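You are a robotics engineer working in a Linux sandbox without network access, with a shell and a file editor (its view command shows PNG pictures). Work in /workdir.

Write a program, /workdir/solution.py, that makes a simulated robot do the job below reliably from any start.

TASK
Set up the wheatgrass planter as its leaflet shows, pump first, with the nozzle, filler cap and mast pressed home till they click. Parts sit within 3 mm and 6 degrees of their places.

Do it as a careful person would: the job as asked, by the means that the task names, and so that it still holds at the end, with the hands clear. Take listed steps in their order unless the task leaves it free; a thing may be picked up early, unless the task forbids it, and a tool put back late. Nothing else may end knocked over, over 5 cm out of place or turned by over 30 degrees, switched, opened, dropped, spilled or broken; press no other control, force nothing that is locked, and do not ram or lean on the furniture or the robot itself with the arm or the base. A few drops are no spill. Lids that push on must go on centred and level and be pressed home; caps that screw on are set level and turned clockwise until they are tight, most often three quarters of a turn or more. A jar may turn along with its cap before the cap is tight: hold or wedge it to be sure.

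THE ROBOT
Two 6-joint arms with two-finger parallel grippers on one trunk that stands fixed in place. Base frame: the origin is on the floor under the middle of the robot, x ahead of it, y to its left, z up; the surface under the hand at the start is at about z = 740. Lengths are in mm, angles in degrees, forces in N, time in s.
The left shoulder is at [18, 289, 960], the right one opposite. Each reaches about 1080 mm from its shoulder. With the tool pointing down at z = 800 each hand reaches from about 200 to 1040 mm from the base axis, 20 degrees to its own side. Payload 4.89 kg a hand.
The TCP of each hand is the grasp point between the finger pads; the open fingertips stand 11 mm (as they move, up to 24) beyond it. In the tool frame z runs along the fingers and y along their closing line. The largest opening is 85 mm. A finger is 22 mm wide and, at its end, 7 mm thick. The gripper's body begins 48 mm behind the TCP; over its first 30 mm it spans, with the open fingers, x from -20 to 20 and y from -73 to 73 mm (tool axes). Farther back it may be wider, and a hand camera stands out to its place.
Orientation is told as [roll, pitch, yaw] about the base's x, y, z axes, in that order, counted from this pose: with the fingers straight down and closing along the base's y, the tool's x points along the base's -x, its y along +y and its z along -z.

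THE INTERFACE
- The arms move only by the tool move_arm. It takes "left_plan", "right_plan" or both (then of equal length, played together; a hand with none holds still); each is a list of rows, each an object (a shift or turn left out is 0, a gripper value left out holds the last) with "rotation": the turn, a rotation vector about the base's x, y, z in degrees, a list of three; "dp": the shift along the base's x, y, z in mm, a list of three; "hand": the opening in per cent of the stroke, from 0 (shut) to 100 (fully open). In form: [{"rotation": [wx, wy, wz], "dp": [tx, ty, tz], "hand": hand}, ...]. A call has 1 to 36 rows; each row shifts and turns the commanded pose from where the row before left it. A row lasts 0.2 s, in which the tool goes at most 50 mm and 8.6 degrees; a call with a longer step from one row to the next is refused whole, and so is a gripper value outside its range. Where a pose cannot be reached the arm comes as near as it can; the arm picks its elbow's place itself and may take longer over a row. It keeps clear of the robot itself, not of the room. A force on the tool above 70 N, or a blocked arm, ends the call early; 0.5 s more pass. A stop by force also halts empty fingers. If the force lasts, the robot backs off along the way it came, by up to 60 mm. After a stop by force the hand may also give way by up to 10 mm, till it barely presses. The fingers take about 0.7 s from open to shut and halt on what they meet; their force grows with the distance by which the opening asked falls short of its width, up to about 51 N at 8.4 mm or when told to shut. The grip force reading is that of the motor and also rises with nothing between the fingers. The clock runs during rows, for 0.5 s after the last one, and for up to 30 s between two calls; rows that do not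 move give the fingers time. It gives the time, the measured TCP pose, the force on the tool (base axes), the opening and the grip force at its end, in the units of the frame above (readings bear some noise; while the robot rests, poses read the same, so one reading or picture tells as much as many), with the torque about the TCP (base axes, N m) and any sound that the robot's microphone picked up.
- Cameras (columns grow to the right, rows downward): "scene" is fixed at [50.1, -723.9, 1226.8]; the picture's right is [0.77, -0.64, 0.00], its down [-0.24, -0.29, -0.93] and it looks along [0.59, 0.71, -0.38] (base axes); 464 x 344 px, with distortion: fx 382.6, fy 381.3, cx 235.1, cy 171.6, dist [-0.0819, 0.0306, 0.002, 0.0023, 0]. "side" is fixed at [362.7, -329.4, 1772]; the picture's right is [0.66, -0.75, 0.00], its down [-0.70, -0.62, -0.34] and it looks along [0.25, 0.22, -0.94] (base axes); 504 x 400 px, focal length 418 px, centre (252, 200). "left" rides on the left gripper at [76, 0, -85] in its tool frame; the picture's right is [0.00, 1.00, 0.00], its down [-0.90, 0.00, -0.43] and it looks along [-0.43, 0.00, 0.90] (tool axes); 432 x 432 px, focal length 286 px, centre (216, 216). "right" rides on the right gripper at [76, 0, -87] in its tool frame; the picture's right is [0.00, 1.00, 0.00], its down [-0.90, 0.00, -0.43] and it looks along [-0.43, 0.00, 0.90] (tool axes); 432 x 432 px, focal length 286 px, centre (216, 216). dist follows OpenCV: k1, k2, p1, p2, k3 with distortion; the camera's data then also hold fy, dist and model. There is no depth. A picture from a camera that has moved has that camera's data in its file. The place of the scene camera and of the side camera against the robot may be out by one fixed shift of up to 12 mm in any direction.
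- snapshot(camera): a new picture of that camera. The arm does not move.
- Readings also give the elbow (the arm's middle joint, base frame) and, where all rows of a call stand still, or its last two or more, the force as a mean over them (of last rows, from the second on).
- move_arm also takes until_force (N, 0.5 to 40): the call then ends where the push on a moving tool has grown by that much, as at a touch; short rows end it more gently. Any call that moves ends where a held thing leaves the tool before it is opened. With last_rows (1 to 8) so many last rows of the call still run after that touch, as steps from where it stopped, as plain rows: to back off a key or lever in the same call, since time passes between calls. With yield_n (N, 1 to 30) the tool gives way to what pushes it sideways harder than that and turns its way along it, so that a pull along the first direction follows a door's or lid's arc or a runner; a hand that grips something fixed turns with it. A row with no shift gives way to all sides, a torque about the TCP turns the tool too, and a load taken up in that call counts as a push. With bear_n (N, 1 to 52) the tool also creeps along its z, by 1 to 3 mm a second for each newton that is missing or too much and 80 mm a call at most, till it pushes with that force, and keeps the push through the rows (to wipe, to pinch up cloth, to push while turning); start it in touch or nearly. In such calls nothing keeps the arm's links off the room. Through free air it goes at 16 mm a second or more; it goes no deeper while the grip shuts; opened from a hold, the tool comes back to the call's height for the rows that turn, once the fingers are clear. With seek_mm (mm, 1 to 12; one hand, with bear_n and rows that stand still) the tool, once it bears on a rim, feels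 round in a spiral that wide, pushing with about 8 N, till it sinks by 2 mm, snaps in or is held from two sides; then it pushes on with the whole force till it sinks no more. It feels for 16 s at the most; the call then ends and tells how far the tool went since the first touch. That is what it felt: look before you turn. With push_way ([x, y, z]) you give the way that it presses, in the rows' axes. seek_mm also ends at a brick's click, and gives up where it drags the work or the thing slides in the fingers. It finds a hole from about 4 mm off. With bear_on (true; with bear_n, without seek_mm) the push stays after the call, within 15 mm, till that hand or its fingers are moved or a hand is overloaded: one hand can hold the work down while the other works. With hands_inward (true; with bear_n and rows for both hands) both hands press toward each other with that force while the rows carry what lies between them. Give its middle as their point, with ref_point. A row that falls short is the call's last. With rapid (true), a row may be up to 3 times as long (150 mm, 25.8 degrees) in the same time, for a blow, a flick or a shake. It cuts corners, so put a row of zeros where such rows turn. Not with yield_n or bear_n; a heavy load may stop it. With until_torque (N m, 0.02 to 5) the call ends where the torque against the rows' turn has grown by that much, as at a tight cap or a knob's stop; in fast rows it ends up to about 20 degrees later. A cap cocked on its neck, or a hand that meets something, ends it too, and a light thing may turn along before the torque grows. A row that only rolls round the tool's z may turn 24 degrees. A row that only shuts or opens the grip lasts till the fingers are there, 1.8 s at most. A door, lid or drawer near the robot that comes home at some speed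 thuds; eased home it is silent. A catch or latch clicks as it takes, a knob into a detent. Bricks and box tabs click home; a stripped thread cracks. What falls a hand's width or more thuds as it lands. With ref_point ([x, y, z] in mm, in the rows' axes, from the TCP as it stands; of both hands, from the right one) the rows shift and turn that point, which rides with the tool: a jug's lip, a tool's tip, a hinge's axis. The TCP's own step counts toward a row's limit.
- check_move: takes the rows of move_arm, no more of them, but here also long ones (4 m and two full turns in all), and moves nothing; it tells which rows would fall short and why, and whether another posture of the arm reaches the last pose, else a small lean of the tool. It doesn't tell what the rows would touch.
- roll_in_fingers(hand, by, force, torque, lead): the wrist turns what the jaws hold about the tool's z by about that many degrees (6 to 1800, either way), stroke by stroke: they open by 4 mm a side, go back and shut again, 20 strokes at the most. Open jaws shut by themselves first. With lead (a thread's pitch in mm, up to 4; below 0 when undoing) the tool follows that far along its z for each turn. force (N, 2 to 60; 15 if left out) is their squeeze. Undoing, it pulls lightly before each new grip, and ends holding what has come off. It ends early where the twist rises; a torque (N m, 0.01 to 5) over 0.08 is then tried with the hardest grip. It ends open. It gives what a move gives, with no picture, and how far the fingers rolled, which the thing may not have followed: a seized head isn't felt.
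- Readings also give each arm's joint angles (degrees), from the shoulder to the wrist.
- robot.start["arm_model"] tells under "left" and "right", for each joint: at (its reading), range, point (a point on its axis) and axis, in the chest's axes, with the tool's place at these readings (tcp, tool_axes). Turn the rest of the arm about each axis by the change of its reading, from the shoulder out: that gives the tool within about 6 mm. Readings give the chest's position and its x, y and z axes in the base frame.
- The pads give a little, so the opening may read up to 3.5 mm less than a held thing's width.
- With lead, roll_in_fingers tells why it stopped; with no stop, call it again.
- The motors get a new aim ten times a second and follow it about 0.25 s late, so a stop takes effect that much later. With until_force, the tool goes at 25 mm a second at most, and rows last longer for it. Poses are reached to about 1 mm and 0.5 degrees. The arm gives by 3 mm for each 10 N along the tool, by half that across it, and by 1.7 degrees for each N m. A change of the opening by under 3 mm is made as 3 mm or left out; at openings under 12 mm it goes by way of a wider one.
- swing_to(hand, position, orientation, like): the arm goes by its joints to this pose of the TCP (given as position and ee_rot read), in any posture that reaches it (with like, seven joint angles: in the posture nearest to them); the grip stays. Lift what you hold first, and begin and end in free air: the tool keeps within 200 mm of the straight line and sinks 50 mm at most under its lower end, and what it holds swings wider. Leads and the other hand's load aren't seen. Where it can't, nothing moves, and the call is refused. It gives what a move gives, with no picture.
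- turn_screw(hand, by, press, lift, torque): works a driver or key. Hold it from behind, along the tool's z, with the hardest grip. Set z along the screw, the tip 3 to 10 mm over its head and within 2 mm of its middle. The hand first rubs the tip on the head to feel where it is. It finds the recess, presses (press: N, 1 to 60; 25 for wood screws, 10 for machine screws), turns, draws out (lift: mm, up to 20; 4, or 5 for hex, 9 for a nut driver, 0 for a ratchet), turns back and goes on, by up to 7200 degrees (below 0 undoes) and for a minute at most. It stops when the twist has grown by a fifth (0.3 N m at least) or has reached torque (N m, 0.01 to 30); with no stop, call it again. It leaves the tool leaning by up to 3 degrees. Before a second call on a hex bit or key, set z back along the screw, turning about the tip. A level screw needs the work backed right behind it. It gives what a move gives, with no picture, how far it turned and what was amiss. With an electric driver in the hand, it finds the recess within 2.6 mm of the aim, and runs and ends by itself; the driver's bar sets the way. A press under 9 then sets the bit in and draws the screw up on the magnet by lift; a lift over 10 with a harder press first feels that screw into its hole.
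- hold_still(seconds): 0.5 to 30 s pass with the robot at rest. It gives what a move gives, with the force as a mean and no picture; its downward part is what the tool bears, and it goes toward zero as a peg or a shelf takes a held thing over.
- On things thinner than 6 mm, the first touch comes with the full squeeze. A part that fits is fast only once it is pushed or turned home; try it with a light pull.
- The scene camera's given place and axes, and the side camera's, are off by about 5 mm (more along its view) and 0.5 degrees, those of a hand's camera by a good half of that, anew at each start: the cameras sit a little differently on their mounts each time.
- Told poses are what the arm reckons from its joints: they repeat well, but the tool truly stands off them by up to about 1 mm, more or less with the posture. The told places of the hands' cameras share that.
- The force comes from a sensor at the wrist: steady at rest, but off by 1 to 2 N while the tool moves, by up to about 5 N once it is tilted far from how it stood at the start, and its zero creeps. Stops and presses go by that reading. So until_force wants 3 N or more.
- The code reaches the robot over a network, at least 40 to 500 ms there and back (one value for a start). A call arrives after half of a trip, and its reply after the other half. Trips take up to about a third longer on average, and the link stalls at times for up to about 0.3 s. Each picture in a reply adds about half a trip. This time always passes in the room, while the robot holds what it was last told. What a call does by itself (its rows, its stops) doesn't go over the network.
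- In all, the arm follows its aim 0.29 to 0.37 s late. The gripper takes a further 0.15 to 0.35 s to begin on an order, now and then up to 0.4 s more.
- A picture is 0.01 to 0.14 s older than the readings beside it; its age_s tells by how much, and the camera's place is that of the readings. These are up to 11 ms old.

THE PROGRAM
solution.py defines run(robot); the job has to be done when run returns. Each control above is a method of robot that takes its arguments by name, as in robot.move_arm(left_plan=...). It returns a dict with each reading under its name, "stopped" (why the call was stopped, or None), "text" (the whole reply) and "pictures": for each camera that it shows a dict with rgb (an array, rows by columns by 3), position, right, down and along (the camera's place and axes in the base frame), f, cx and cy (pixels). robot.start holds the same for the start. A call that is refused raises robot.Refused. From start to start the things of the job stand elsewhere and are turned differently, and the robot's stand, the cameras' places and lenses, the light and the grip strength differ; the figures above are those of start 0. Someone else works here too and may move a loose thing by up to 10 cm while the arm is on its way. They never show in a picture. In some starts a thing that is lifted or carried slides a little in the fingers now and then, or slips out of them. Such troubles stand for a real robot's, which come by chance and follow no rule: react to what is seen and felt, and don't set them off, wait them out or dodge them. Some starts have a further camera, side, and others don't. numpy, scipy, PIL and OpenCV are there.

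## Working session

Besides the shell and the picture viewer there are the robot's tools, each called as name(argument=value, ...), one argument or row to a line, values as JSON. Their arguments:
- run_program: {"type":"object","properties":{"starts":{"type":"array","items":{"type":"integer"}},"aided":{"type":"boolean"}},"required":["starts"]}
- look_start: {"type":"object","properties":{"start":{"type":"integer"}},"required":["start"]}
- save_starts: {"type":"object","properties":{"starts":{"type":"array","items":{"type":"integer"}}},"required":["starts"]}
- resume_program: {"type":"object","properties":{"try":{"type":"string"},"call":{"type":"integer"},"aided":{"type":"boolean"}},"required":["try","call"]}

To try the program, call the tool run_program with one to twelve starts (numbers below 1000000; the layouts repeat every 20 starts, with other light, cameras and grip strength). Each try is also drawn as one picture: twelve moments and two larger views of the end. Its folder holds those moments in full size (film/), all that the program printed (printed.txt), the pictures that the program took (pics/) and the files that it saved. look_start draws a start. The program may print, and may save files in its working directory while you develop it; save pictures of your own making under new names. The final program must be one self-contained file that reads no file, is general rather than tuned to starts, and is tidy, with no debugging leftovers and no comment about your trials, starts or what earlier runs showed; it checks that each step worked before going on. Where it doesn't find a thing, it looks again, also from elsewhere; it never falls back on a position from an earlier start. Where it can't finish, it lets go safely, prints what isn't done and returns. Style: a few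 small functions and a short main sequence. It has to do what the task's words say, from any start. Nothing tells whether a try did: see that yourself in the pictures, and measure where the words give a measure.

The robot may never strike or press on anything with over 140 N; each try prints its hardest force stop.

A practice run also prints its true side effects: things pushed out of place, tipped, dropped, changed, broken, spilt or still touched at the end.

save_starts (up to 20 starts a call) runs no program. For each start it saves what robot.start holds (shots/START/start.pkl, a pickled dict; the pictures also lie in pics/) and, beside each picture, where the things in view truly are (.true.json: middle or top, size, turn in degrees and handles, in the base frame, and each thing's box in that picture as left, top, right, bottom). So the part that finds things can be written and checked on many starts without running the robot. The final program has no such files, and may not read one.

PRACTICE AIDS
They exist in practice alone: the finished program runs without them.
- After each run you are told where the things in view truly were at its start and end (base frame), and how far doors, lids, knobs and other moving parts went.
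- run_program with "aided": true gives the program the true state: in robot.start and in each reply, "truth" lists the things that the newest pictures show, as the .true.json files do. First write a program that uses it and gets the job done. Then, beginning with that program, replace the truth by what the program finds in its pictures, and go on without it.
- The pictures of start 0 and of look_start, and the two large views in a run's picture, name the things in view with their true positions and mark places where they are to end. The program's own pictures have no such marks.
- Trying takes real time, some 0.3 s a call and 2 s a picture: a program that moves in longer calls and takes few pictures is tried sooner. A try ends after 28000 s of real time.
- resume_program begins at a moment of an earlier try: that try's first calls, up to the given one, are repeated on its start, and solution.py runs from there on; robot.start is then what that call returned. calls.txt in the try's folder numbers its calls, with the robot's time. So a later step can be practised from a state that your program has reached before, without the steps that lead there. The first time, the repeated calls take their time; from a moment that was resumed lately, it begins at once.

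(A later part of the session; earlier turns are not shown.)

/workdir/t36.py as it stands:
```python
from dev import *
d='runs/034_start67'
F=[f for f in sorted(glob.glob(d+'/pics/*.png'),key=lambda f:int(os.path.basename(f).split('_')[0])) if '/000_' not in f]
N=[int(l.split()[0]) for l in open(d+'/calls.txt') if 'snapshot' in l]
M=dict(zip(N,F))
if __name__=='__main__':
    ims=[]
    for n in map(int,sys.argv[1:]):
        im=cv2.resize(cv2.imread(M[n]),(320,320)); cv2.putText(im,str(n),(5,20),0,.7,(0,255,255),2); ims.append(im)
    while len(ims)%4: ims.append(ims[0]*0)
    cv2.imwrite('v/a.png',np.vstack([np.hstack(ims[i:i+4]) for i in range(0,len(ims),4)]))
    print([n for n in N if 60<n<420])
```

```bash
cd /workdir && cat src/d_job.py
```

```text
# ---------------------------------------------------------------- the room

def gaps(boxes, at, points):
    """For each box of a hand that comes down from above, the distance to the nearest of some points."""
    points = points[np.linalg.norm(points[:, :2] - at[:2, 3], axis=1) < 230]
    if tilt_of(at) > 10:
        points = np.vstack([points - UP * depth for depth in (0, 20, 45, 90, 160)])
    local = (points - at[:3, 3]) @ at[:3, :3]
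    beyond = np.maximum(np.maximum(boxes[:, None, ::2] - local, (local - boxes[:, None, 1::2]) * (1, 1, 0)), 0)
    return np.linalg.norm(beyond, axis=2).min(1, initial=99)


def covered(parts, points, margin=0.):
    """Which points lie over or next to one of some parts."""
    inside = np.zeros(len(points), bool)
    for part in parts:
        frame = np.linalg.inv(pose(part.at[:3, 3], yaw_of(part.at)))
        extent, offsets = apply(frame, part.points())[:, :2], apply(frame, points)[:, :2]
        inside |= ((offsets > extent.min(0) - margin) & (offsets < extent.max(0) + margin)).all(1)
    return inside


class Room:
    """What is known of the table and the things on it."""

    def __init__(self):
        self.table = 740.
        self.tank = None
        self.loose = []
        self.fitted = []        # parts with their poses in the planter's frame
        self.clutter = np.zeros((0, 3))
        self.laid = []          # the poses in which parts were set aside
        self.ghosts = []        # where a part seemed to be, but was not when seen from near

    @property
    def decked(self):
        return any(part.name == 'deck' for part in self.fitted)

    def to_do(self):
        taken = [part.at[:3, 3] for part in self.fitted]
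        return [(name, seat) for name, seat in STEPS if not any(np.allclose(place, seat) for place in taken)]

    def parts(self):
        planter = [] if self.tank is None else [Part('tank', self.tank)]
        return planter + [part.under(self.tank) for part in self.fitted] + self.loose

    def obstacles(self, but=None):
        points = np.vstack([np.zeros((0, 3))] + [part.points() for part in self.parts() if part is not but])
        return np.unique((points / 2).round() * 2, axis=0)

    def clearance(self, points, but=None):
        """The level distance from each point to the nearest thing."""
        return KDTree(np.vstack([self.obstacles(but), self.clutter])[:, :2]).query(points[..., :2])[0]

    def risk(self, boxes, at, obstacles, wanted):
        """A cost that is 1 for a touch and falls by the factor e for each wanted gap."""
        return (np.exp(-gaps(boxes, at, obstacles) / wanted).max()
                + np.exp(-gaps(boxes, at, self.clutter) / 12).sum() / 30)

    def stock(self, views):
        """Finds the tank and the loose parts, and marks what else stands on the table."""
        for name in ('tank', 'leaflet', 'mast in foot', 'hood', 'pot', 'pod', 'dome', 'float', 'cap', 'nozzle', 'pump'):
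            count = max(sum(name == step for step, _ in STEPS), 1)
            hits = search(name, stances(name, self.table), TABLE, views, count,
                          lambda points: covered(self.parts(), points, 4))
            found = [Part(name, at) for value, at in hits if value > .4]
            note(name, ' '.join('%.2f' % value for value, _ in hits))
            if name != 'tank':
                self.loose += found
            elif found:
                self.tank = found[0].at
            else:
                raise Trouble('the tank is not to be seen')
        grid = lattice((280, 1120, -560, 620), 6) + UP * self.table
        self.clutter = grid[cluttered(views, grid) & ~covered(self.parts(), grid, 22)]
        self.clutter[:, 2] += np.where(self.clutter[:, 0] > self.loose[0].at[0, 3] + 60, 270, 155)
        for part in [part for part in self.loose if part.name == 'mast in foot']:
            part.name = 'foot'
            self.loose.append(Part('mast', part.at @ IN_FOOT))

    def within(self, points):
        """Which points lie well in or over the tank with its socket."""
        points = apply(np.linalg.inv(self.tank), points)[..., :2]
        return np.any([((points > top[:, :2].min(0) + 3) & (points < top[:, :2].max(0) - 3)).all(-1)
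                       for top in (BRIM, BOSS)], 0)

    def beside_planter(self, views):
        """The views without those parts of the table that the planter hides."""
        bodies = [apply(self.tank, points) for points in [BRIM[:, :3], BOSS[:, :3], *map(Part.points, self.fitted)]]
        return [view.without(bodies) for view in views]

    def credit(self, at):
        """What speaks for or against a sighting, apart from the pictures."""
        return (.15 * any(apart(at, place) < 20 for place in self.laid[-1:])
                - .1 * sum(apart(at, ghost) < 50 for ghost in self.ghosts)
                - .02 * min((np.linalg.norm(self.clutter[:, :2] - at[:2, 3], axis=1) < 20).sum(), 15))

    def spot(self, name, area, views):
        """The best score for a part that is not accounted for, on the table or in the planter, and that part."""
        known = [part for part in self.parts() if part.name == name]
        others = [part for part in self.loose if {part.name, name} != {'foot', 'mast'}]
        bases = [stances(name, self.table, True)] + [stances(name, self.table + IN_FOOT[2, 3])] * (name == 'mast')
        outside = [hit for ways in bases
                   for hit in search(name, ways, area, self.beside_planter(views), 3,
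                                     lambda points: covered(others, points, -4) | self.within(points))]
        levels = [70] if self.decked else [4, 40] if name == 'nozzle' else [4]
        inside = search(ON_DECK.get(name, name), [at for z in levels for at in stances(name, self.table + z, True)],
                        area, views, 1, lambda points: covered(known, points) | ~self.within(points))
        hits = [hit for hit in outside if self.within(Part(name, hit[1]).points()).mean() < .05] + inside
        hits = [(value + self.credit(at), at) for value, at in hits]
        note('  spot', name, [(round(value, 2), at[:3, 3].round(), round(tilt_of(at))) for value, at in hits])
        value, at = max(hits, key=lambda hit: hit[0], default=(0, None))
        return value, Part(name, at, views)

    def free_places(self, near, side, wanted):
        """A few places with a wanted radius of bare table, on the left (1) or the right (-1) side."""
        grid = lattice((360, 900, self.tank[1, 3] - 360, self.tank[1, 3] + 300), 30)[:, :2]
        grid = grid[grid[:, 1] * side > -130]
        free = self.clearance(grid)
        merit = np.minimum(free, wanted) - np.linalg.norm(grid - near[:2, 3], axis=1) / 20
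        places = [(value, pose((*place, self.table))) for value, place, gap in zip(merit, grid, free) if gap > 45]
        return [at for _, at in distinct(places, 5, 80, 360)]

    def way_out(self, part):
        """The shift along the table that gives a part most room."""
        pulls = np.array([apply(pose(yaw=yaw), (length, 0, 0)) for yaw in range(0, 360, 15) for length in (30, 60, 90)])
        points = part.points()
        swept = points + pulls[:, None, None] * np.linspace(.2, 1, 8)[:, None, None]
        merit = (np.minimum(self.clearance(points.mean(0) + pulls, part), 90) - np.linalg.norm(pulls, axis=1) / 20
                 + 10 * np.minimum(self.clearance(swept, part).min((1, 2)), 8))
        return pulls[merit.argmax()]


# ---------------------------------------------------------------- ways to hold a part

MOST_LEAN = 56


def sag(at, width, boxes=slice(None)):
    """The height of the lowest corner of the hand."""
    return min(apply(at, corners(box))[:, 2].min() for box in hand_boxes(width)[boxes])


def holds(part):
    """Frames in a part at which it can be held, with y along the closing line, each with the width there."""
    kind = part.kind
    if part.upright:
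        return ([(pose(kind.grip, yaw), kind.width) for yaw in range(0, 360, 180 if kind.period else 10)]
                + [(pose(grip, yaw), width) for grip, width in CROSSWISE.get(part.name, ()) for yaw in (90, 270)])
    _, heights, shape = FALLEN[part.name]
    frames = [pose(UP * height, yaw) for height in heights for yaw in range(0, 360, 90 if kind.period else 10)]
    return [(frame, np.ptp(between_heights(shape, frame[2, 3] - 14, frame[2, 3] + 14)[:, :3] @ frame[:3, 1]))
            for frame in frames if abs((part.at @ frame)[2, 1]) < .05]


def rough_holds(part):
    """Upright frames at which the fingers get round a fallen part in any way, to take it out of a corner."""
    points = part.points()
    for yaw in range(0, 360, 15):
        frame = pose((points.min(0) + points.max(0)) / 2, yaw)
        x, y, _ = apply(np.linalg.inv(frame), points).T
        for shift in range(-16, 17, 8):
            between = y[np.abs(x - shift) < 9]
            if len(between) and .9 * np.ptp(y) < np.ptp(between) < 62:
                yield frame @ pose((shift, (between.min() + between.max()) / 2, 0)), np.ptp(between)


def grasps(part):
    """The hand's poses that hold a part, each with the width between the fingers."""
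    depth, leans = (0, range(-32, 33, 8)) if part.upright else (7, range(-180, 180, 5))
    floor = part.points()[:, 2].min() + (part.kind.grip[2] if part.upright else 1.5)
    ways = [(part.at @ frame, width, leans) for frame, width in holds(part)]
    if not part.upright:
        ways += [(frame, width, range(-30, 31, 15)) for frame, width in rough_holds(part)]
    for frame, width, leans in ways:
        for lean in leans:
            at = frame @ pose(turn=(0, lean, 0)) @ pose(UP * (fingertip(width) - depth))
            if tilt_of(at) < MOST_LEAN and sag(at, width) > floor - 10:
                yield moved(at, UP * max(floor - sag(at, width), 0)), width


def askew(load):
    """Whether the fingers do not close square to a part's axis, so that it may turn between them."""
    return abs(load.at[1, 2]) > .05


def footing(load, width, slack=0):
    """The most upright pose in which the hand can leave its load on the plane z = 0, or None."""
    if askew(load):
        return moved(load.at, -UP * min(load.points()[:, 2].min(), sag(pose(), width) - 1))
    for tilt in (0, 90, -90, 180) if load.name in FALLEN else (0,):
        rest = resting(load.name, tilt * load.at[1, :3])
        hand = rest @ np.linalg.inv(load.at)
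        if tilt_of(hand) < MOST_LEAN + slack and sag(hand, width) > (-7 if tilt else 1) - slack:
            return moved(rest, UP * max(1 - sag(hand, width), 0))
    return None


def fit_to_place(load):
    """Whether a part can go to its seat as it is held; only the tall ones leave room for a leaning hand."""
    crosswise = load.name in CROSSWISE and abs(load.at[1, 1]) < .5
    return not crosswise and tilt_of(load.at) < (MOST_LEAN if load.name in ('deck', 'mast', 'hood') else 10)


# ---------------------------------------------------------------- the job

MOST_ATTEMPTS = 9
PROBES = [np.zeros(3)] + [apply(pose(yaw=yaw), (radius, 0, 0))
                          for radius in (1, 2) for yaw in (0, 180, 60, 240, 120, 300)]


class Job:
    def __init__(self, robot):
        self.arms = [Arm(robot, side) for side in ('left', 'right')]
        self.arm = self.arms[0]     # the one at work
        self.room = Room()
        self.attempts = Counter()

    # ------------------------------------------------------------ getting about

    def park(self, arm):
        arm.rise(self.room.table + 290 if self.room.tank is None else self.room.table + 240)
        arm.move(pose((430, 430 * arm.sign, self.room.table + 300)))

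    def use(self, arm):
        """Makes an arm the one at work, with the other one out of its way."""
        if arm is not self.arm:
            self.park(self.arm)
        self.arm = arm
        return arm

    def travel(self, goal, opening=None):
        """Goes up, across and down to a goal by a way that clears all things."""
        arm, routes = self.arm, []
        boxes, obstacles, start = hand_boxes(opening or arm.opening), self.room.obstacles(), arm.aim
        if arm.load:
            boxes = np.vstack([boxes, np.stack([arm.load.points().min(0), arm.load.points().max(0)], 1).ravel()])
        near = min(start[0, 3], goal[0, 3])
        for extra in range(0, 240, 20):
            height = max(start[2, 3], goal[2, 3]) + extra
            up, over = (arm.drawn_in(moved(at, UP * (height - at[2, 3]))) for at in (start, goal))
            for via in ([], [moved(at, (near - at[0, 3], 0, 0)) for at in (up, over) if at[0, 3] > near + 40]):
                way = [up, *via, over]
                risks = [self.room.risk(boxes, at, obstacles, 8) + (arm.wrist(at)[1] < arm.FOLDED - 20)
                         for a, b in zip(way, way[1:]) for at in arm.between(a, b, np.linspace(0, 1, 14))]
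                routes.append((max(risks) + np.mean(risks) + extra / 600 + .02 * len(via), way))
            if extra / 600 > min(cost for cost, _ in routes):
                break
        way = min(routes, key=lambda route: route[0])[1]
        if way[0][2, 3] > start[2, 3] + 70 and apart(way[0], start) > 1:
            way.insert(0, arm.drawn_in(moved(start, UP * 60)))
        last = len(way)
        if way[-1][2, 3] > goal[2, 3] + 70 and apart(way[-1], goal) > 1:
            way.append(arm.drawn_in(moved(goal, UP * 60)))
        if self.room.risk(boxes, goal, obstacles, 8) < .1:
            arm.move(*way, goal, opening=opening)
        else:
            arm.move(*way[:last], opening=opening)
            arm.move(*way[last:], goal, until_force=8)

    # ------------------------------------------------------------ finding things

    def sweep(self, arm, again):
        """Pictures of an arm's half of the table; a second sweep takes them from other places."""
        views = []
        self.use(arm).rise(self.room.table + 290)
        for x, y, pitch in ((400, 40, 0), (400, 230, 0), (600, 230, 0), (800, 230, -8), (600, 40, 0)):
            at = pose((x - 60 * again, 50 + (y + 90 * again) * arm.sign, self.room.table + 290), 0, (0, pitch, 0))
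            arm.move(arm.drawn_in(at), opening=85)
            views.append(arm.look())
        return views

    def look_at(self, point, distance, yaw=0, pitch=0):
        """A picture with a point a little above its middle."""
        at = pose(yaw=yaw, turn=(0, pitch, 0))
        offset = np.array([76, 0, -86]) + np.array([-.34, 0, .94]) * distance
        self.travel(self.arm.drawn_in(moved(at, point + apply(at, offset))))
        return self.arm.look()

    def look_around(self, near, shifts=((10, -60), (10, 60))):
        """Pictures of what lies around a place."""
        views = []
        for shift in shifts:
            at = pose((*(near[:2, 3] + shift), self.room.table + 240))
            self.travel(self.arm.drawn_in(at), None if self.arm.load else 85)
            views.append(self.arm.look())
        return views

    def feel_table(self, deck):
        """Measures the table's height by a light touch on the deck's handle."""
< truncated lines 293-482 >
...0))
                for yaw in range(0, 360, 15) for lean in (0, 20)]
        at = min(ways, key=lambda way: tilt_of(way) / 200 + sum(
            room.risk(hand_boxes(0), end, obstacles, 8) + (not arm.reaches(end)) for end in (way, moved(way, pull))))
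        note('  drag', pull.round(), round(tilt_of(at)), round(room.risk(hand_boxes(0), at, obstacles, 8), 2))
        self.travel(moved(at, UP * 20), 0)
        if arm.lower(32, 4) and arm.at[2, 3] < at[2, 3] + 14:
            arm.play([{'dp': (pull / 12).tolist()}] * 12, bear_n=6, push_way=[0, 0, -1])
        arm.rise(room.table + 190)

    def pick(self, part):
        room, failed = self.room, []
        for attempt in range(8):
            (cost, planned, opening), tilt = self.plan_grasp(part, failed), tilt_of(part.at)
            if part.name == 'mast' and not part.upright and cost > 2 and attempt % 3 < 2:
                self.drag(part)
            elif self.approach(part, planned, opening):
                at, width = min(grasps(part), key=lambda way: np.linalg.norm((way[0] - planned)[:3, 3])
                                + angle_between(way[0], planned) + 8 * askew(part.under(np.linalg.inv(way[0]))))
                if not close_to(at, planned, 6, 15) or abs(tilt_of(part.at) - tilt) > 20:
                    continue
                if self.grip(part, at, width):
                    room.loose.remove(part)
                    room.ghosts = []
                    return
            else:
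                room.ghosts.append(part.at)
            failed.append(planned)
            room.loose.remove(part)
            part = self.find(part.name, part.at)
        raise Trouble(f'the {part.name} could not be taken')

    def set_aside(self):
        """Puts the load on a free place of the table, as upright as the hand can bring it; gives its pose."""
        arm, room, load, options = self.arm, self.room, self.arm.load, []
        rest, obstacles, opening = footing(load, arm.opening, 2), room.obstacles(), arm.opening + 14
        wanted, reach = (65, 100) if askew(load) else (130, 1000)    # a poor hold does not last far
        for place in room.free_places(arm.at, arm.sign, wanted) if rest is not None else []:
            for yaw in range(0, 360, 30):
                part = Part(load.name, place @ pose(yaw=yaw) @ rest)
                at = part.at @ np.linalg.inv(load.at)
                if arm.reaches(moved(at, UP * 80)) and arm.reaches(at) and arm.reaches(pose(place[:3, 3] + UP * 120)):
                    cost = (room.risk(hand_boxes(opening), at, obstacles, 12) + apart(at, arm.at) / reach
                            + room.risk(*arm.forearm(at), obstacles, 12)
                            + abs(arm.winding(at) - arm.winding(arm.at)) / 900)
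                    if part.kind.period or not part.upright:    # it should be easy to take next, and not lie as before
                        cost += min((option[0] for option in self.options(part, arm)), default=9)
                    cost += .5 * sum(apart(part.at, earlier) < 120 and part.at[:3, 2] @ earlier[:3, 2] > .7
                                     for earlier in room.laid)
                    options.append((cost, at, part))
        for cost, at, part in sorted(options, key=lambda option: option[0])[:24]:
            if arm.confirms(at):
                note(f'  aside {cost:.2f}', part.at[:3, 3].round(), round(tilt_of(part.at)), round(tilt_of(at)))
                self.travel(moved(at, UP * 25))
                arm.lower(27 if part.upright else 25, 4)
                arm.open_to(opening)
                arm.rise(at[2, 3] + 80)
                room.laid.append(part.at)
                return part.at
        raise Trouble(f'there is no room to put the {load.name} down')

    # ------------------------------------------------------------ placing

    def plan_place(self, seat):
        """The load with that pose in the planter's frame which leaves most room for the hand, or None."""
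        arm, room, obstacles = self.arm, self.room, self.room.obstacles()
        options = [(room.risk(hand_boxes(arm.opening + 8), at, obstacles, 3)
                    + abs(wrap(yaw_of(at) - yaw_of(room.tank))) / 500, yaw)
                   for yaw, at in self.seatings(arm, arm.load, seat)]
        return Part(arm.load.name, pose(seat, min(options)[1])) if options else None

    def regard_load(self, view):
        """Corrects the load's pose for a slide between the fingers."""
        arm = self.arm
        shape, at = TENON if arm.load.name == 'mast' else arm.load.kind.shape, arm.at @ arm.load.at
        seen = fit(shape, at, [view], LOOSE[2:3], (10, 3, 1.5))
        before, after = score(shape, at, [view]), score(shape, seen, [view])
        note('  HELD', arm.load.at.round(3).tolist())
        note(f'  held {before:.2f} {after:.2f} {seen[2, 3] - at[2, 3]:.1f}')
        if abs(seen[2, 3] - at[2, 3]) > 2 and after > max(before + .15, .45):
            arm.load.at = np.linalg.inv(arm.at) @ seen

    def centre_load(self, view):
        """Sets the load where the camera sees it between the fingers, so that the camera's error cancels."""
        arm = self.arm
        shape, at = arm.load.kind.shape, arm.at @ arm.load.at
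        seen = fit(shape, at, [view], np.array([[*arm.at[:3, 1] * 10, 0, 0, 0], LOOSE[2]]), (2.5, 1.5, 1))
        note(f'  centred {score(shape, seen, [view]):.2f}', (np.linalg.inv(arm.at) @ seen - arm.load.at)[:3, 3].round(1))
        if score(shape, seen, [view]) > .6 and apart(seen, at) < 3:
            arm.load.at[1, 3] = (np.linalg.inv(arm.at) @ seen)[1, 3]

    def seat_pose(self, target, rise=0.):
        """The hand's pose with the load in its seat, or that far over it."""
        return moved(self.room.tank @ target.at @ np.linalg.inv(self.arm.load.at), UP * rise)

    def gap(self, target):
        return self.arm.at[2, 3] - self.seat_pose(target)[2, 3]

    def aim_at(self, target):
        """Brings the load over its seat, after a look at both."""
        arm, entry = self.arm, target.kind.entry
        rise = max(entry + 25, self.room.table + 190 - self.seat_pose(target)[2, 3])
        self.travel(arm.drawn_in(self.seat_pose(target, rise)))
        view = arm.look()
        self.regard_load(view)
        if target.name in ('nozzle', 'cap'):
            self.centre_load(view)
        if target.name != 'hood':
            self.sight_planter([view])
        if target.name in NARROW:
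            self.sight_hole(target.name, view)
        if apart(arm.at, self.seat_pose(target)) > 5:
            self.travel(self.seat_pose(target, entry + 25))

    def insert(self, target):
        """Lowers the load into its seat by touch, trying around it if it catches; tells whether it is in."""
        arm, kind = self.arm, target.kind
        arm.clicked, inside = False, 12 if kind.clicks else min(kind.entry / 2, 10)
        for shift in PROBES:
            start = moved(self.seat_pose(target, kind.entry + 10), shift)
            arm.move(moved(start, UP * (arm.at[2, 3] - start[2, 3])), start)
            touched = arm.lower(kind.entry + 20, trim=(start - arm.at)[:2, 3])
            note('  touch', touched, (arm.at - self.seat_pose(target))[:3, 3].round(1))
            if not touched or self.gap(target) > kind.entry + 10:
                return False
            if self.gap(target) > (inside if kind.clicks else 2.5):
                arm.press(kind.nudge)
                note('  press', (arm.at - self.seat_pose(target))[:3, 3].round(1))
            if self.gap(target) > inside:
                self.regard_load(arm.look())
            if self.gap(target) <= inside:
                return True
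            arm.rise(start[2, 3])
        return False

    def press_home(self, target):
        """Presses a part down with the shut fingertips; tells whether it has clicked or is down."""
        arm = self.arm
        top = pose(apply(self.room.tank @ target.at, UP * (target.kind.height + fingertip(0))), yaw_of(arm.at))
        for force in (44, 52) if target.kind.clicks else (20,):
            arm.move(moved(top, UP * 45), moved(top, UP * 22), opening=0)
            arm.lower(26)
            if target.kind.clicks or arm.at[2, 3] > top[2, 3] + 1:
                arm.press(force)
            note('  top press', arm.clicked, (arm.at - top)[:3, 3].round(1))
            gap = arm.at[2, 3] - top[2, 3]
            arm.rise(max(self.room.table + 190, top[2, 3] + 45))
            if arm.clicked:
                break
        return arm.clicked or gap < 2

    def is_seated(self, target, views):
        shape, at = SEATED.get(target.name, target.kind.shape), self.room.tank @ target.at
        if target.name == 'pod':    # its brown is lost against the pot, but its seeds are not
            note('  seated', shows(views, apply(at, SEEDS), 'yellow').mean().round(2))
            return shows(views, apply(at, SEEDS), 'yellow').mean() > .1
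        seen = fit(shape, at, views, LEVEL[:3 if target.kind.period else 2], (3, 1.5))
        note(f'  seated {score(shape, seen, views):.2f}', (seen - at)[:2, 3].round(1))
        return score(shape, seen, views) > .5 and close_to(seen, at, 4, 6)

    def verify(self, part, views):
        """Strikes a fitted part off unless the views, or else new ones from above, show it in its seat."""
        if not self.is_seated(part, views):
            views = self.look_around(self.room.tank @ part.at)
            self.sight_planter(views)
            if not self.is_seated(part, views):
                self.room.fitted.remove(part)
        return part in self.room.fitted

    def bring_in(self, target):
        """Gets the load into its seat, with a new look at the planter if need be; tells whether it is in."""
        for _ in range(2):
            with suppress(Blocked):
                self.aim_at(target)
                if self.insert(target):
                    return True
            self.arm.rise(self.arm.at[2, 3] + target.kind.entry + 25)
            self.sight_planter(self.look_around(self.room.tank), False)
        return False

    def leave(self, target):
        """Presses the load home if it is to click and lets go; tells whether it is in its seat."""
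        arm, kind = self.arm, target.kind
        if kind.clicks:
            arm.press(35)
            note('  push', arm.clicked, (arm.at - self.seat_pose(target))[:3, 3].round(1))
        arm.open_to(arm.opening + 8)
        arm.rise(self.over(target)[2, 3])
        return self.settle(target)

    def over(self, target):
        """A pose in which the empty hand stands clear over a part in its seat."""
        seat = self.room.tank @ target.at
        return pose((*seat[:2, 3], max(self.room.table + 190, seat[2, 3] + target.kind.height + 55)))

    def settle(self, target):
        """Enters a part as fitted once it has clicked, or else is down and is seen in its seat."""
        arm = self.arm
        if (target.kind.clicks or target.name == 'hood') and not (arm.clicked or self.press_home(target)):
            return False
        self.room.fitted.append(target)
        view = arm.look()
        if target.name not in ('mast', 'hood'):
            self.sight_planter([view])
        return target.kind.clicks and arm.clicked or self.verify(target, [view])

    def fell_in_place(self, name, near):
        """Tells whether a part has fallen into one of its seats near a place, and stays there."""
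        targets = [Part(name, pose(seat)) for step, seat in self.room.to_do() if step == name]
        if name not in STUBBY and any(apart(self.room.tank @ target.at, near) < 100 for target in targets):
            views = self.look_around(near)
            self.sight_planter(views)
            for target in targets:
                if self.is_seated(target, views):
                    self.arm.clicked = False
                    self.travel(self.over(target))
                    return self.settle(target)
        return False

    def install(self, name, seat):
        """Makes one attempt at fitting a part; if it fails, the part is looked for again."""
        room = self.room
        known = [part for part in room.loose if part.name == name]
        known.sort(key=lambda part: (not room.within(part.at[:3, 3]), not part.upright, part.at[1, 3]))
        self.pick(known[0] if known else self.find(name))
        try:
            target = self.plan_place(seat)
            if target is None or not self.bring_in(target):
                self.find(name, self.set_aside())
                if target and name in ('pot', 'pod', 'dome'):   # another one may be in the way
                    self.fell_in_place(name, room.tank @ target.at)
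            elif not self.leave(target):
                self.find(name, room.tank @ target.at)
        except Dropped as drop:
            note('  dropped at', drop.at[:3, 3].round())
            if room.decked and apart(drop.at, room.tank) < 250:
                self.review()
            if not self.fell_in_place(name, drop.at):
                self.find(name, drop.at)

    def review(self):
        """Looks the planter over from the front, and strikes off the parts that have left their seats."""
        room = self.room
        views = [self.look_at(apply(room.tank, UP * 90), 320, yaw, -20) for yaw in (-15, 15)]
        self.sight_planter(views)
        for part in [part for part in room.fitted if part.name in ('dome', 'float', 'cap')]:
            if not self.verify(part, views):
                self.find(part.name, room.tank @ part.at)

    def assemble(self):
        """Goes through the leaflet's steps, always taking the first one that is not done."""
        while self.room.to_do():
            if self.room.to_do()[0][0] in ('mast', 'hood'):     # these two bar the way to the deck
                self.review()
            name, seat = self.room.to_do()[0]
            note(name, seat)
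            self.attempts[name, seat] += 1
            if self.attempts[name, seat] > MOST_ATTEMPTS:
                raise Trouble(f'the {name} does not get to its place')
            self.install(name, seat)

    def stand_clear(self, errors):
        """Puts down what the hand still holds and takes the arm away."""
        with suppress(*errors):
            if self.arm.load:
                self.set_aside()
        with suppress(*errors):
            if self.arm.load:
                self.arm.lower(self.arm.at[2, 3] - self.room.table)
                self.arm.open_to(self.arm.opening + 14)
            self.park(self.arm)


def run(robot):
    job, errors = Job(robot), (Trouble, robot.Refused)
    for setbacks in range(3):
        try:
            if job.room.tank is None:
                job.survey(again=setbacks % 2)
            job.assemble()
            break
        except errors as trouble:
            print(f'Setback: {trouble}.')
        finally:
            job.stand_clear(errors)
    left = ', '.join(name for name, _ in job.room.to_do())
    print(f'Not in place: {left}.' if left else 'The planter is set up.')
```

```bash
cd /workdir && sed -n 290,485p src/d_job.py
```

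```text
    def feel_table(self, deck):
        """Measures the table's height by a light touch on the deck's handle."""
        arm, top = self.arm, deck @ pose((*HANDLE, KINDS['deck'].height + fingertip(0)))
        arm.move(moved(top, UP * 170), moved(top, UP * 12), opening=0)
        if arm.lower(24, 4):
            self.room.table = deck[2, 3] + arm.at[2, 3] - top[2, 3]
        arm.move(moved(top, UP * 200), opening=85)

    def survey(self, again=False):
        """Calibrates both cameras on the deck and finds all things."""
        room, views, deck = self.room, [], None
        self.park(self.arms[1])
        for arm in self.arms:
            sweep = self.sweep(arm, again)
            if deck is None:
                hits = search('deck', stances('deck', room.table), TABLE, sweep)
                if not hits or hits[0][0] < .25:
                    raise Trouble('the deck is not to be seen')
                deck = hits[0][1]
            close = [self.look_at(deck[:3, 3], *way) for way in ((330, 0, -28), (300, 80), (300, -80), (300,))]
            if not views:
                deck = calibrate(sweep + close, deck, 10)[1]
                self.feel_table(deck)
                deck[2, 3] = room.table
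            arm.mount, deck = calibrate(sweep + close, deck, 0)
            views += sweep
        room.loose = [Part('deck', deck)]
        note('table %.1f' % room.table, *[arm.mount.round(1) for arm in self.arms])
        room.stock(views)

    def lookouts(self, near):
        """Pictures to search, each set with its area: around a place, around the planter, the whole table."""
        if near is not None:
            yield self.look_around(near), around(near, 160)
        ring = (-10, -150), (170, -150), (170, 150), (-10, 150)
        yield self.look_around(self.room.tank, ring), around(self.room.tank, 240)
        for again in (True, False):
            arms = sorted(self.arms, key=lambda arm: arm is not self.arm)
            yield [view for arm in arms for view in self.sweep(arm, again)], TABLE

    def find(self, name, near=None):
        """Looks for a missing part, and for those near it that are no longer as they stood."""
        room, sightings = self.room, []
        for views, area in self.lookouts(near):
            for other in [part for part in room.loose if near is not None and apart(part.at, near) < 110]:
                if score(other.shape, other.at, views) < .3:
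                    room.loose.remove(other)
                    value, part = room.spot(other.name, around(other.at, 110), views)
                    room.loose.append(part if value > .5 else other)
            value, part = room.spot(name, area, views)
            if value > .6:
                break
            if value > .42:
                sightings.append((value - (0 if near is None else apart(part.at, near) / 2000), part))
        else:
            if not sightings:
                raise Trouble(f'the {name} is not to be seen')
            part = max(sightings, key=lambda sighting: sighting[0])[1]
        room.loose.append(part)
        return part

    def refind(self, part, view):
        """Updates a part's pose from a close picture; tells whether it is there."""
        room, views, name, middle = self.room, part.views + [view], part.name, part.points().mean(0)
        if room.within(middle):
            name = ON_DECK.get(name, name)
        elif part.views:
            views = room.beside_planter(views)
        bases = stances(part.name, part.points()[:, 2].min(), fallen=bool(part.views))
        area = around(part.at, 14) if part.upright else around(pose(middle), part.kind.height)
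        others = [other for other in room.parts() if other.name == part.name and other is not part]
        for value, at in search(name, bases, area, views, 1, lambda points: covered(others, points)):
            seen = Part(name, at)
            hidden = views[-1].sees(view.project(seen.points())).mean() < .3
            note(f'  {part.name} close', round(value, 2), (at - part.at)[:2, 3].round(1), round(tilt_of(at)), 'hidden' if hidden else '')
            if (value > .6 and np.linalg.norm(seen.points().mean(0) - middle) < 30 if hidden
                    else value > .45 and score(seen.shape, at, views[-1:]) > .25):
                part.at, part.views = at, part.views and part.views + [view]
                return True
        return False

    def sight_planter(self, views, may_search=True):
        """Updates the planter's pose; if it is not where it stood, it is looked for."""
        room = self.room
        shape = np.vstack([RIM, placed(DECK_TOP, pose(UP * 62))]) if room.decked else RIM
        views = [view.without([part.under(room.tank).points() for part in room.fitted[3:]] + self.carried(view.hand))
                 for view in views]
        tries = [room.tank]
        if not may_search:
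            shifts = lattice((-120, 121, -120, 121), 6)
            for yaw in range(-32, 33, 4):
                turned = moved(room.tank, turn=(0, 0, yaw))
                tries.append(moved(turned, shifts[scores(placed(shape[::4], turned), shifts, views, 5).argmax()]))
        fits = [fit(shape, room.tank, views)] + [fit(shape, at, views, LEVEL, (10, 4, 2, 1.2)) for at in tries]
        value, at = max(((score(shape, at, views), at) for at in fits), key=lambda hit: hit[0])
        note(f'  planter {value:.2f}', (at - room.tank)[:2, 3].round(1), round(yaw_of(at), 1))
        if value > (.5 if may_search else .35):
            room.tank = at
        elif may_search:
            self.sight_planter(self.look_around(room.tank), False)
        else:
            raise Trouble('the planter is not to be seen')

    def sight_hole(self, name, view):
        """Corrects the aim by a narrow hole's own edge, since the deck has play, and by the float's tip."""
        arm, views = self.arm, [view.without(self.carried(view.hand))]
        hole = fit(NARROW[name], self.room.tank, views, LEVEL[:2])
        note(f'  hole {score(NARROW[name], hole, views):.2f}', (hole - self.room.tank)[:2, 3].round(1))
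        if score(NARROW[name], hole, views) > .5:
            self.room.tank = hole
        if name == 'float':
            tip = fit(STEM, arm.at @ arm.load.at, [view], LEVEL[:2])
            note(f'  tip {score(STEM, tip, [view]):.2f}', (tip - arm.at @ arm.load.at)[:2, 3].round(1))
            if score(STEM, tip, [view]) > .4:
                arm.load.at = np.linalg.inv(arm.at) @ tip

    def carried(self, hand):
        return [self.arm.load.under(hand).points()] if self.arm.load else []

    # ------------------------------------------------------------ picking

    def seatings(self, arm, load, seat):
        """The turns in which an arm can bring a load to its seat, each with the hand's pose there."""
        period = load.kind.period
        yaws = range(0, 360, period) if period else yaw_of(load.at) + np.arange(0, 360, 15)
        for yaw in yaws if fit_to_place(load) else ():
            at = self.room.tank @ pose(seat, yaw) @ np.linalg.inv(load.at)
            if arm.reaches(at):
                yield yaw, at

    def options(self, part, arm, failed=()):
        """The ways in which an arm can take a part, cheapest first: cost, pose and opening."""
        options, obstacles = [], self.room.obstacles(part)
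        for at, width in grasps(part):
            load = Part(part.name, np.linalg.inv(at) @ part.at)
            direct = any(self.seatings(arm, load, self.room.to_do()[0][1]))
            rest = pose() if direct else footing(load, width)
            if rest is not None and arm.reaches(at) and arm.reaches(moved(at, UP * 50)):
                cost = (tilt_of(at) / (25 if part.upright else 300) + abs(arm.winding(at)) / 2000
                        + .5 * (not direct) + tilt_of(rest) / 150 + .5 * askew(load)
                        + 2 * any(close_to(at, other, 8, 25) for other in failed)
                        + self.room.risk(*arm.forearm(at), obstacles, 12))
                if cost < min((option[0] for option in options), default=9) + .3:
                    options += [(cost + extra + 3 * self.room.risk(hand_boxes(width + spare), at, obstacles, 5),
                                 at, width + spare) for spare, extra in ((16, 0), (9, .2))]
        return sorted(options, key=lambda option: option[0])

    def plan_grasp(self, part, failed):
        """Chooses the arm and gives the cost, pose and opening of the safest way to take a part."""
        arms = sorted(self.arms, key=lambda arm: arm.wrist(pose(part.at[:3, 3]))[1] - 60 * (arm is self.arm))
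        for arm in arms:
            for cost, at, opening in self.options(part, arm, failed)[:24]:
                if self.use(arm).confirms(at):
                    note(f'  plan {cost:.2f} lean {tilt_of(at):.0f}')
                    return cost, at, opening
        raise Trouble(f'the {part.name} is out of reach')

    def grip(self, part, at, width):
        """Comes down around a part and shuts the fingers on it; tells whether they hold it."""
        arm, start, opening = self.arm, self.arm.aim, self.arm.opening
        arm.move(moved(at, UP * (start[2, 3] - at[2, 3])))
        if not arm.lower(start[2, 3] - at[2, 3]) or arm.at[2, 3] < at[2, 3] + 1.5:
            load = part.under(np.linalg.inv(arm.at))
            load.at[1, 3] -= (np.linalg.inv(arm.at) @ at)[1, 3]     # the fingers centre it
            for size in np.arange(width, 18 if askew(load) else width - 1, -3.5):
                arm.open_to(size - part.kind.squeeze)
                if arm.gripping:
                    break
            if arm.gripping and size - 4.5 < arm.opening < width + 3:
                arm.load = load
                return True
            arm.open_to(opening)
        note('  grip failed', (arm.at - at)[:3, 3].round(1))
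        arm.rise(start[2, 3])
        return False

    def approach(self, part, at, opening):
        """Brings the open hand over a part; tells whether the part is seen there."""
        clearance = part.points()[:, 2].max() + 14 - sag(at, opening, slice(1))
        try:
            self.travel(self.arm.drawn_in(moved(at, UP * clearance)), opening)
        except Blocked:
            note('  blocked', self.arm.at[:3, 3].round())
            self.arm.rise(self.arm.at[2, 3] + 60)
            return False
        return self.refind(part, self.arm.look())

    def drag(self, part):
        """Draws a flat part out of a corner, with the shut fingertips on its back."""
        arm, room, points = self.arm, self.room, part.points()
        pull, obstacles = room.way_out(part), room.obstacles(part)
        ways = [pose((*points.mean(0)[:2], points[:, 2].max()), yaw) @ pose(turn=(0, lean, 0)) @ pose(UP * fingertip(0))
                for yaw in range(0, 360, 15) for lean in (0, 20)]
        at = min(ways, key=lambda way: tilt_of(way) / 200 + sum(
            room.risk(hand_boxes(0), end, obstacles, 8) + (not arm.reaches(end)) for end in (way, moved(way, pull))))
```

```bash
cd /workdir && sed -i "s#runs/034_start67#runs/037_start87#" t36.py && cut -c1-60 runs/037_start87/calls.txt | sed -n 95,200p | paste - - - ; python t36.py 343 350 352 357 364 366 369 376 378 381 388 390
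```

```text
95 253.6 s move_arm	96 263.5 s move_arm	97 263.9 s snapshot
98 265.5 s move_arm	99 267.5 s move_arm	100 269.3 s move_arm
101 270.9 s move_arm	102 272.1 s move_arm	103 276.5 s move_arm
104 276.9 s snapshot	105 279.5 s move_arm	106 279.9 s snapshot
107 286.8 s move_arm	108 294.2 s move_arm	109 294.6 s snapshot
110 296.4 s move_arm	111 298.4 s move_arm	112 300.2 s move_arm
113 301.6 s move_arm	114 302.8 s move_arm	115 308.3 s move_arm
116 308.7 s snapshot	117 311.3 s move_arm	118 311.6 s snapshot
119 316.1 s move_arm	120 323.6 s move_arm	121 323.9 s snapshot
122 325.9 s move_arm	123 327.9 s move_arm	124 330.1 s move_arm
125 332.1 s move_arm	126 333.3 s move_arm	127 336.6 s move_arm
128 336.9 s snapshot	129 339.6 s move_arm	130 339.9 s snapshot
131 348.0 s move_arm	132 355.5 s move_arm	133 355.8 s snapshot
134 357.8 s move_arm	135 359.8 s move_arm	136 361.4 s move_arm
137 363.0 s move_arm	138 364.2 s move_arm	139 370.8 s move_arm
140 371.2 s snapshot	141 373.8 s move_arm	142 374.2 s snapshot
143 381.0 s move_arm	144 388.5 s move_arm	145 388.9 s snapshot
146 390.8 s move_arm	147 392.8 s move_arm	148 394.4 s move_arm
149 396.0 s move_arm	150 397.1 s move_arm	151 402.8 s move_arm
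152 403.3 s snapshot	153 405.7 s move_arm	154 406.2 s snapshot
155 415.9 s move_arm	156 423.3 s move_arm	157 423.7 s snapshot
158 425.5 s move_arm	159 427.5 s move_arm	160 429.3 s move_arm
161 430.9 s move_arm	162 432.1 s move_arm	163 440.3 s move_arm
164 440.7 s snapshot	165 443.3 s move_arm	166 443.7 s snapshot
167 451.4 s move_arm	168 458.9 s move_arm	169 459.3 s snapshot
170 461.2 s move_arm	171 463.2 s move_arm	172 465.0 s move_arm
173 467.0 s move_arm	174 468.2 s move_arm	175 474.9 s move_arm
176 475.2 s snapshot	177 477.9 s move_arm	178 478.2 s snapshot
179 483.8 s move_arm	180 491.3 s move_arm	181 491.6 s snapshot
182 493.5 s move_arm	183 495.5 s move_arm	184 497.9 s move_arm
185 499.9 s move_arm	186 501.1 s move_arm	187 505.6 s move_arm
188 505.9 s snapshot	189 508.6 s move_arm	190 508.9 s snapshot
191 511.1 s move_arm	192 515.1 s move_arm	193 520.3 s move_arm
194 530.2 s move_arm	195 530.5 s snapshot	196 532.4 s move_arm
197 534.4 s move_arm	198 537.4 s move_arm	199 539.4 s move_arm
200 540.6 s move_arm		
[63, 72, 76, 78, 80, 82, 87, 92, 97, 104, 106, 109, 116, 118, 121, 128, 130, 133, 140, 142, 145, 152, 154, 157, 164, 166, 169, 176, 178, 181, 188, 190, 195, 202, 204, 207, 214, 216, 219, 226, 228, 231, 238, 240, 243, 248, 255, 258, 265, 267, 270, 277, 279, 282, 289, 291, 294, 301, 303, 306, 313, 315, 318, 325, 327, 330, 338, 340, 343, 350, 352, 357, 364, 366, 369, 376, 378, 381, 388, 390, 393, 400, 402, 405, 412, 414, 417]
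```

```bash
cd /workdir && cat src/c_arm.py; cat src/z_dev.py; cat build.sh; cat mkresume.py
```

```text
# ---------------------------------------------------------------- the arms

PATIENCE = 3000     # seconds after which the job is given up


class Blocked(Trouble):
    """The hand did not get where it was sent."""


class Dropped(Trouble):
    """The part has left the fingers."""

    def __init__(self, part):
        super().__init__(f'the {part.name} slipped out of the fingers')
        self.at = part.at


def rows_along(path):
    return [{'dp': (b[:3, 3] - a[:3, 3]).tolist(),
             'rotation': Rotation.from_matrix(b[:3, :3] @ a[:3, :3].T).as_rotvec(degrees=True).tolist()}
            for a, b in zip(path, path[1:])]


class Arm:
    """One arm with its hand and camera. The hand's pose has z up and its camera towards -x."""
    FOLDED, STRETCHED = 190, 808    # the least and greatest distance from shoulder to wrist

    def __init__(self, robot, side):
        self.robot, self.side = robot, side
        self.sign = 1 if side == 'left' else -1
        self.base = np.add(robot.start['chest position'], robot.start['arm_model'][side]['point'][0])
        self.mount = np.zeros(6)
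        self.load = None        # the part in the fingers, with its pose in the hand's frame
        self.clicked = False
        self.read(robot.start)
        self.aim = self.at

    def read(self, reply):
        self.at = pose(reply[self.side + '_position'])
        self.at[:3, :3] = Rotation.from_euler('xyz', reply[self.side + '_ee_rot'], degrees=True).as_matrix()
        self.opening, self.force = reply[self.side + '_grip_width'], reply[self.side + '_ft_force'][2]
        self.time, self.stopped = reply['time'], reply.get('stopped')
        self.gripping = reply[self.side + '_finger_force'] > 3
        self.clicked |= any(sound in str(reply.get('heard')) for sound in ('snap', 'click'))

    def look(self):
        if self.time > PATIENCE:
            raise Trouble('the job is taking too long')
        picture = self.robot.snapshot(camera=self.side)['pictures'][self.side]
        return View(picture, self.at, self.opening, self.mount)

    def wrist(self, at):
        """The wrist's bearing from the shoulder, the arm's stretch and the wrist's height over the hand."""
        offset = at[:3, 3] + 242 * at[:3, 2] - self.base
        level = max(np.hypot(*offset[:2]), 140)
        bearing = np.arctan2(offset[1], offset[0]) + self.sign * np.arcsin(133 / level)
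        lean = np.arctan2(at[0, 2] * np.cos(bearing) + at[1, 2] * np.sin(bearing), at[2, 2])
        out, up = np.sqrt(level ** 2 - 133 ** 2) - 100 * np.cos(lean), offset[2] + 100 * np.sin(lean)
        return np.degrees(bearing), np.hypot(out, up), min(up, offset[2]) + self.base[2] - at[2, 3]

    def forearm(self, at):
        """A box round the forearm's end, and its frame; it hangs low if the hand points away from the robot."""
        bearing, _, height = self.wrist(at)
        frame = pose((*apply(at, UP * 242)[:2], at[2, 3] + height), bearing)
        return np.array([(-160, -40, *sorted((-45 * self.sign, 185 * self.sign)), -55, 55)]), frame

    def winding(self, at):
        """The hand's yaw as the last joint reaches it."""
        bearing = self.wrist(at)[0]
        return bearing + wrap(yaw_of(at) - bearing)

    def reaches(self, at):
        bearing, stretch, height = self.wrist(at)
        return self.FOLDED < stretch < self.STRETCHED and height > 130 and abs(wrap(yaw_of(at) - bearing)) < 165

    def confirms(self, at):
        """Whether the robot, too, finds a pose with a leaning hand within reach."""
        if tilt_of(at) < 10:
            return True
        path = self.between(self.aim, self.drawn_in(moved(at, UP * 120)), np.linspace(0, 1, 8)) + [at]
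        return 'every row is in reach' in self.robot.check_move(**{self.side + '_plan': rows_along(path)})['text']

    def drawn_in(self, at):
        """The pose, brought towards the shoulder as far as it is beyond reach."""
        while self.wrist(at)[1] > self.STRETCHED:
            at = moved(at, unit((self.base - at[:3, 3]) * (1, 1, 0)) * 3)
        return at

    def between(self, start, goal, shares):
        """Poses on the way from one to another, turning the way that the last joint allows."""
        ends = np.array([[*at[:3, 3], self.winding(at),
                          *Rotation.from_matrix((at @ pose(yaw=-yaw_of(at)))[:3, :3]).as_rotvec(degrees=True)]
                         for at in (start, goal)])
        return [pose(values[:3], values[3], values[4:]) for values in ends[0] + np.outer(shares, ends[1] - ends[0])]

    def rows(self, *goals):
        """Rows that lead through the goals, easing into and out of each stretch."""
        path, stride = [self.aim], 30 if self.load else 45
        for goal in goals:
            start = path[-1]
            turn = abs(self.winding(goal) - self.winding(start)) + 70 * np.linalg.norm(goal[:3, 2] - start[:3, 2])
            count = int(1.5 * max(np.linalg.norm(goal[:3, 3] - start[:3, 3]) / stride, turn / 8)) + 1
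            shares = np.arange(1, count + 1) / count
            path += self.between(start, goal, shares ** 2 * (3 - 2 * shares))
        return rows_along(path)

    def play(self, rows, **options):
        """Plays rows; tells whether they were cut short."""
        for first in range(0, len(rows), 36):
            reply = self.robot.move_arm(**{self.side + '_plan': rows[first:first + 36]}, **options)
            self.read(reply)
            for row in rows[first:first + 36]:
                self.aim = moved(self.aim, row.get('dp', (0, 0, 0)), row.get('rotation', (0, 0, 0)))
            short = bool(self.stopped) or not close_to(self.aim, self.at, 4, 3)
            if short or 'bear_n' in options:
                self.aim = moved(self.at, -UP * .3 * max(self.force, 0))    # the arm gives under a load
            if self.load and ('left the tool' in str(self.stopped) or not self.gripping):
                load, self.load = self.load, None
                raise Dropped(load.under(self.at))
            if short:
                return True
        return False

    def move(self, *goals, opening=None, **options):
        rows = self.rows(*goals)
        if opening is not None:
            rows[0]['hand'] = min(opening / .85, 100)
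        if self.play(rows, **options) and close_to(self.at, goals[-1], 25, 10) and 'force' not in str(self.stopped):
            self.play(self.rows(goals[-1]), until_force=8)
        if not close_to(self.at, goals[-1], 5, 4):
            raise Blocked(f'the {self.side} arm did not get where it was sent')

    def rise(self, height):
        if height > self.at[2, 3]:
            self.move(self.drawn_in(moved(self.aim, UP * (height - self.aim[2, 3]))))

    def lower(self, depth, force=5, trim=(0, 0)):
        """Goes down by a depth at most, after a small level trim; tells whether it touched something."""
        count = int(depth / 4) + 1
        rows = [{'dp': [*map(float, trim), -depth / count]}] + [{'dp': [0, 0, -depth / count]}] * (count - 1)
        return self.play(rows, until_force=force)

    def press(self, force):
        """Presses down till a force is borne, and no longer."""
        for _ in range(4):
            self.play([{}] * 4, bear_n=force, push_way=[0, 0, -1])
            if self.force > .9 * force - 1:
                break
        self.play(self.rows(self.at))

    def open_to(self, opening):
        self.load = None
        self.play([{'hand': min(opening / .85, 100)}])


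# ---- development harness (not in the final file)
import json as _json, time as _time, traceback as _tb, builtins as _b
_run = run
_log = []
def print(*a):
    _log.append(' '.join(str(x) for x in a).replace('np.float64', '').replace('array', ''))
note = print
class _Spy:
    def __init__(s, robot):
        s.r, s.start, s.Refused, s.n, s.calls = robot, robot.start, robot.Refused, 0, []
    def __getattr__(s, name):
        def call(**kw):
            r = getattr(s.r, name)(**kw); s.n += 1
            keep = {k: v for k, v in r.items() if k not in ('pictures', 'text', 'chest axes', 'chest position') and 'elbow' not in k}
            s.calls.append(dict(n=s.n, name=name, log=len(_log), kw={k: (len(v) if 'plan' in k else v) for k, v in kw.items()},
                dp=[np.sum([r.get('dp', (0, 0, 0)) for r in v], 0).round(2) for k, v in kw.items() if 'plan' in k], **keep))
            if name == 'snapshot': _log.append('    [pic %d %s]' % (s.n, kw['camera']))
            if r.get('heard') or (r.get('stopped') and 'until_force' not in kw): _log.append('    [%d heard %s; stopped %s]' % (s.n, r.get('heard'), r.get('stopped')))
            return r
        return call
import pickle as _pk
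_views = []
_look = Arm.look
def _look2(self):
    v = _look(self); _views.append(dict(n=self.robot.n, side=self.side, hand=self.at, opening=self.opening, mount=self.mount, room=_pk.dumps([(p.name, p.at) for p in _job[0].room.parts()]), table=_job[0].room.table)); return v
Arm.look = _look2
_job = []
_init = Job.__init__
def _init2(self, robot):
    _init(self, robot); _job.append(self)
Job.__init__ = _init2
def run(robot):
    spy = _Spy(robot); t0 = _time.time()
    try:
        _run(spy)
    except Exception:
        _log.append(_tb.format_exc())
    _json.dump(spy.calls, open('calls.json', 'w'), default=lambda o: np.asarray(o).tolist())
    _pk.dump(dict(views=_views, mounts={a.side: a.mount for a in _job[0].arms}, clutter=_job[0].room.clutter, table=_job[0].room.table), open('views.pkl', 'wb'))
    open('log.txt', 'w').write('\n'.join(_log) + '\n')
    _b.print('\n'.join([l for l in _log if not l.startswith('    [pic')][-2:]), '| calls', spy.n, 'real %.0f s' % (_time.time() - t0))
DROP_TEST = False
_SKIP = ()
def _drop_test(robot):
    """full job in which each part is let go once on its way to the planter"""
    job = Job(robot); job.survey(); room = job.room
    rng = np.random.default_rng(int(abs(robot.start['left_position'][0]) * 1000 + robot.start['pictures']['left']['rgb'].sum()) % 100000); res = []
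    done, t0 = set(), _time.time()
    def aim_at(target):
        arm, key = job.arm, (target.name, *target.at[:3, 3].round())
        if key not in done and target.name not in _SKIP and rng.random() < .7:
            done.add(key)
            goal = job.seat_pose(target); way = (goal - arm.aim)[:3, 3] * (1, 1, 0); share = rng.uniform(0, .25 if rng.random() < .8 or target.name in ('deck', 'hood') else 1)
            at = moved(arm.aim, way * share); at[2, 3] = max(room.table + 190, arm.aim[2, 3] + 115, goal[2, 3] + target.kind.entry + 25)
            step = unit(way) * min(rng.uniform(0, 35), np.linalg.norm(way) * min(share, 1.05 - share) / 3)
            job.travel(arm.drawn_in(moved(at, -3 * step)))
            load, arm.load = arm.load, None
            arm.play([{'dp': step.tolist()}, {'dp': step.tolist(), 'hand': min((arm.opening + 10) / .85, 100)}] + [{'dp': step.tolist()}] * 3)
            note('  TESTDROP')
            raise Dropped(load.under(moved(arm.at, -step)))
        done.add(key)
        Job.aim_at(job, target)
    job.aim_at = aim_at
    count = {}
    while room.to_do() and _time.time() - t0 < 7000:
        name, seat = room.to_do()[0]; note(name, seat); count[name, seat] = count.get((name, seat), 0) + 1
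        try:
            if count[name, seat] > 7: raise Trouble('too many attempts')
            job.install(name, seat)
        except (Trouble, robot.Refused) as e:
            if count[name, seat] <= 7 and (name, seat, 1) not in count:
                note('  SETBACK', e); count[name, seat, 1] = 1; job.stand_clear((Trouble, robot.Refused)); continue
            note('  FAILED', e); res.append(f'{name}:{robot.n}')
            room.loose = [p for p in room.loose if p.name != name or p.upright and not room.within(p.at[:3, 3]) and not p.views]
            STEPS[:] = [s for s in STEPS if s not in room.to_do() or s[1][:2] != seat[:2]]
            job.stand_clear((Trouble, robot.Refused))
            if name in ('deck', 'pump', 'nozzle') and not room.decked:
                room.fitted += [Part('nozzle', pose((*CRADLE, 34)))] * (2 - len(room.fitted))
    note('result drops', sum('TESTDROP' in l for l in _log), 'failed', *res)
if DROP_TEST:
    _run = _drop_test
#!/bin/sh
# note(...) lines are development logging; the final build drops them
cd /workdir; if [ "$1" = final ]; then cat src/[a-y]_*.py | grep -v '^ *note(' > solution.py; else cat src/[a-z]_*.py > solution.py; fi; python3 -m py_compile solution.py && wc -l solution.py
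"""mkresume.py RUN CALL [RUN CALL ...]: src/z_resume.py restores the job's state after the drop at that call (delete the file afterwards)"""
from t1 import *
states=[]
for r,c in zip(sys.argv[1::2],map(int,sys.argv[2::2])):
    R=Run(r); n=min(n for n in R.V if n>c); v=R.view(n); room=roomof(R,v); call=R.calls[c-1]
    log=open(R.d+'/log.txt').read().split('\n'); name=[l.split()[0] for l in log[:call['log']+1] if l[:1].isalpha() and '(' in l][-1]
    side=R.V[n]['side']
    states.append(dict(time=call['time'],table=room.table,tank=room.tank.tolist(),clutter=room.clutter.round().tolist(),loose=[(p.name,p.at.tolist()) for p in room.loose],
        fitted=[(p.name,pose(min((s for nm,s in STEPS if nm==p.name),key=lambda s:np.linalg.norm(p.at[:3,3]-s)),yaw_of(p.at)).tolist()) for p in room.fitted],
        mounts={k:m.tolist() for k,m in R.p['mounts'].items()},name=name,side=side))
    print(r,name,side,[p.name for p in room.fitted],[p.name for p in room.loose])
open('src/z_resume.py','w').write('''
_STATES = %r
def _survey(self, again=False):
    s = min(_STATES, key=lambda s: abs(s['time'] - self.arm.robot.start['time'])); room = self.room
    room.table, room.tank, room.clutter = s['table'], np.array(s['tank']), np.array(s['clutter'])
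    room.loose, room.fitted = ([Part(n, np.array(at)) for n, at in s[k]] for k in ('loose', 'fitted'))
    for arm in self.arms:
        arm.mount = np.array(s['mounts'][arm.side])
        if arm.side == s['side']: self.arm = arm
    at = self.arm.at
    if room.decked and apart(at, room.tank) < 250: self.review()
    if s['name'] == room.to_do()[0][0]: self.find(s['name'], at)
Job.survey = _survey
''' % states)
```

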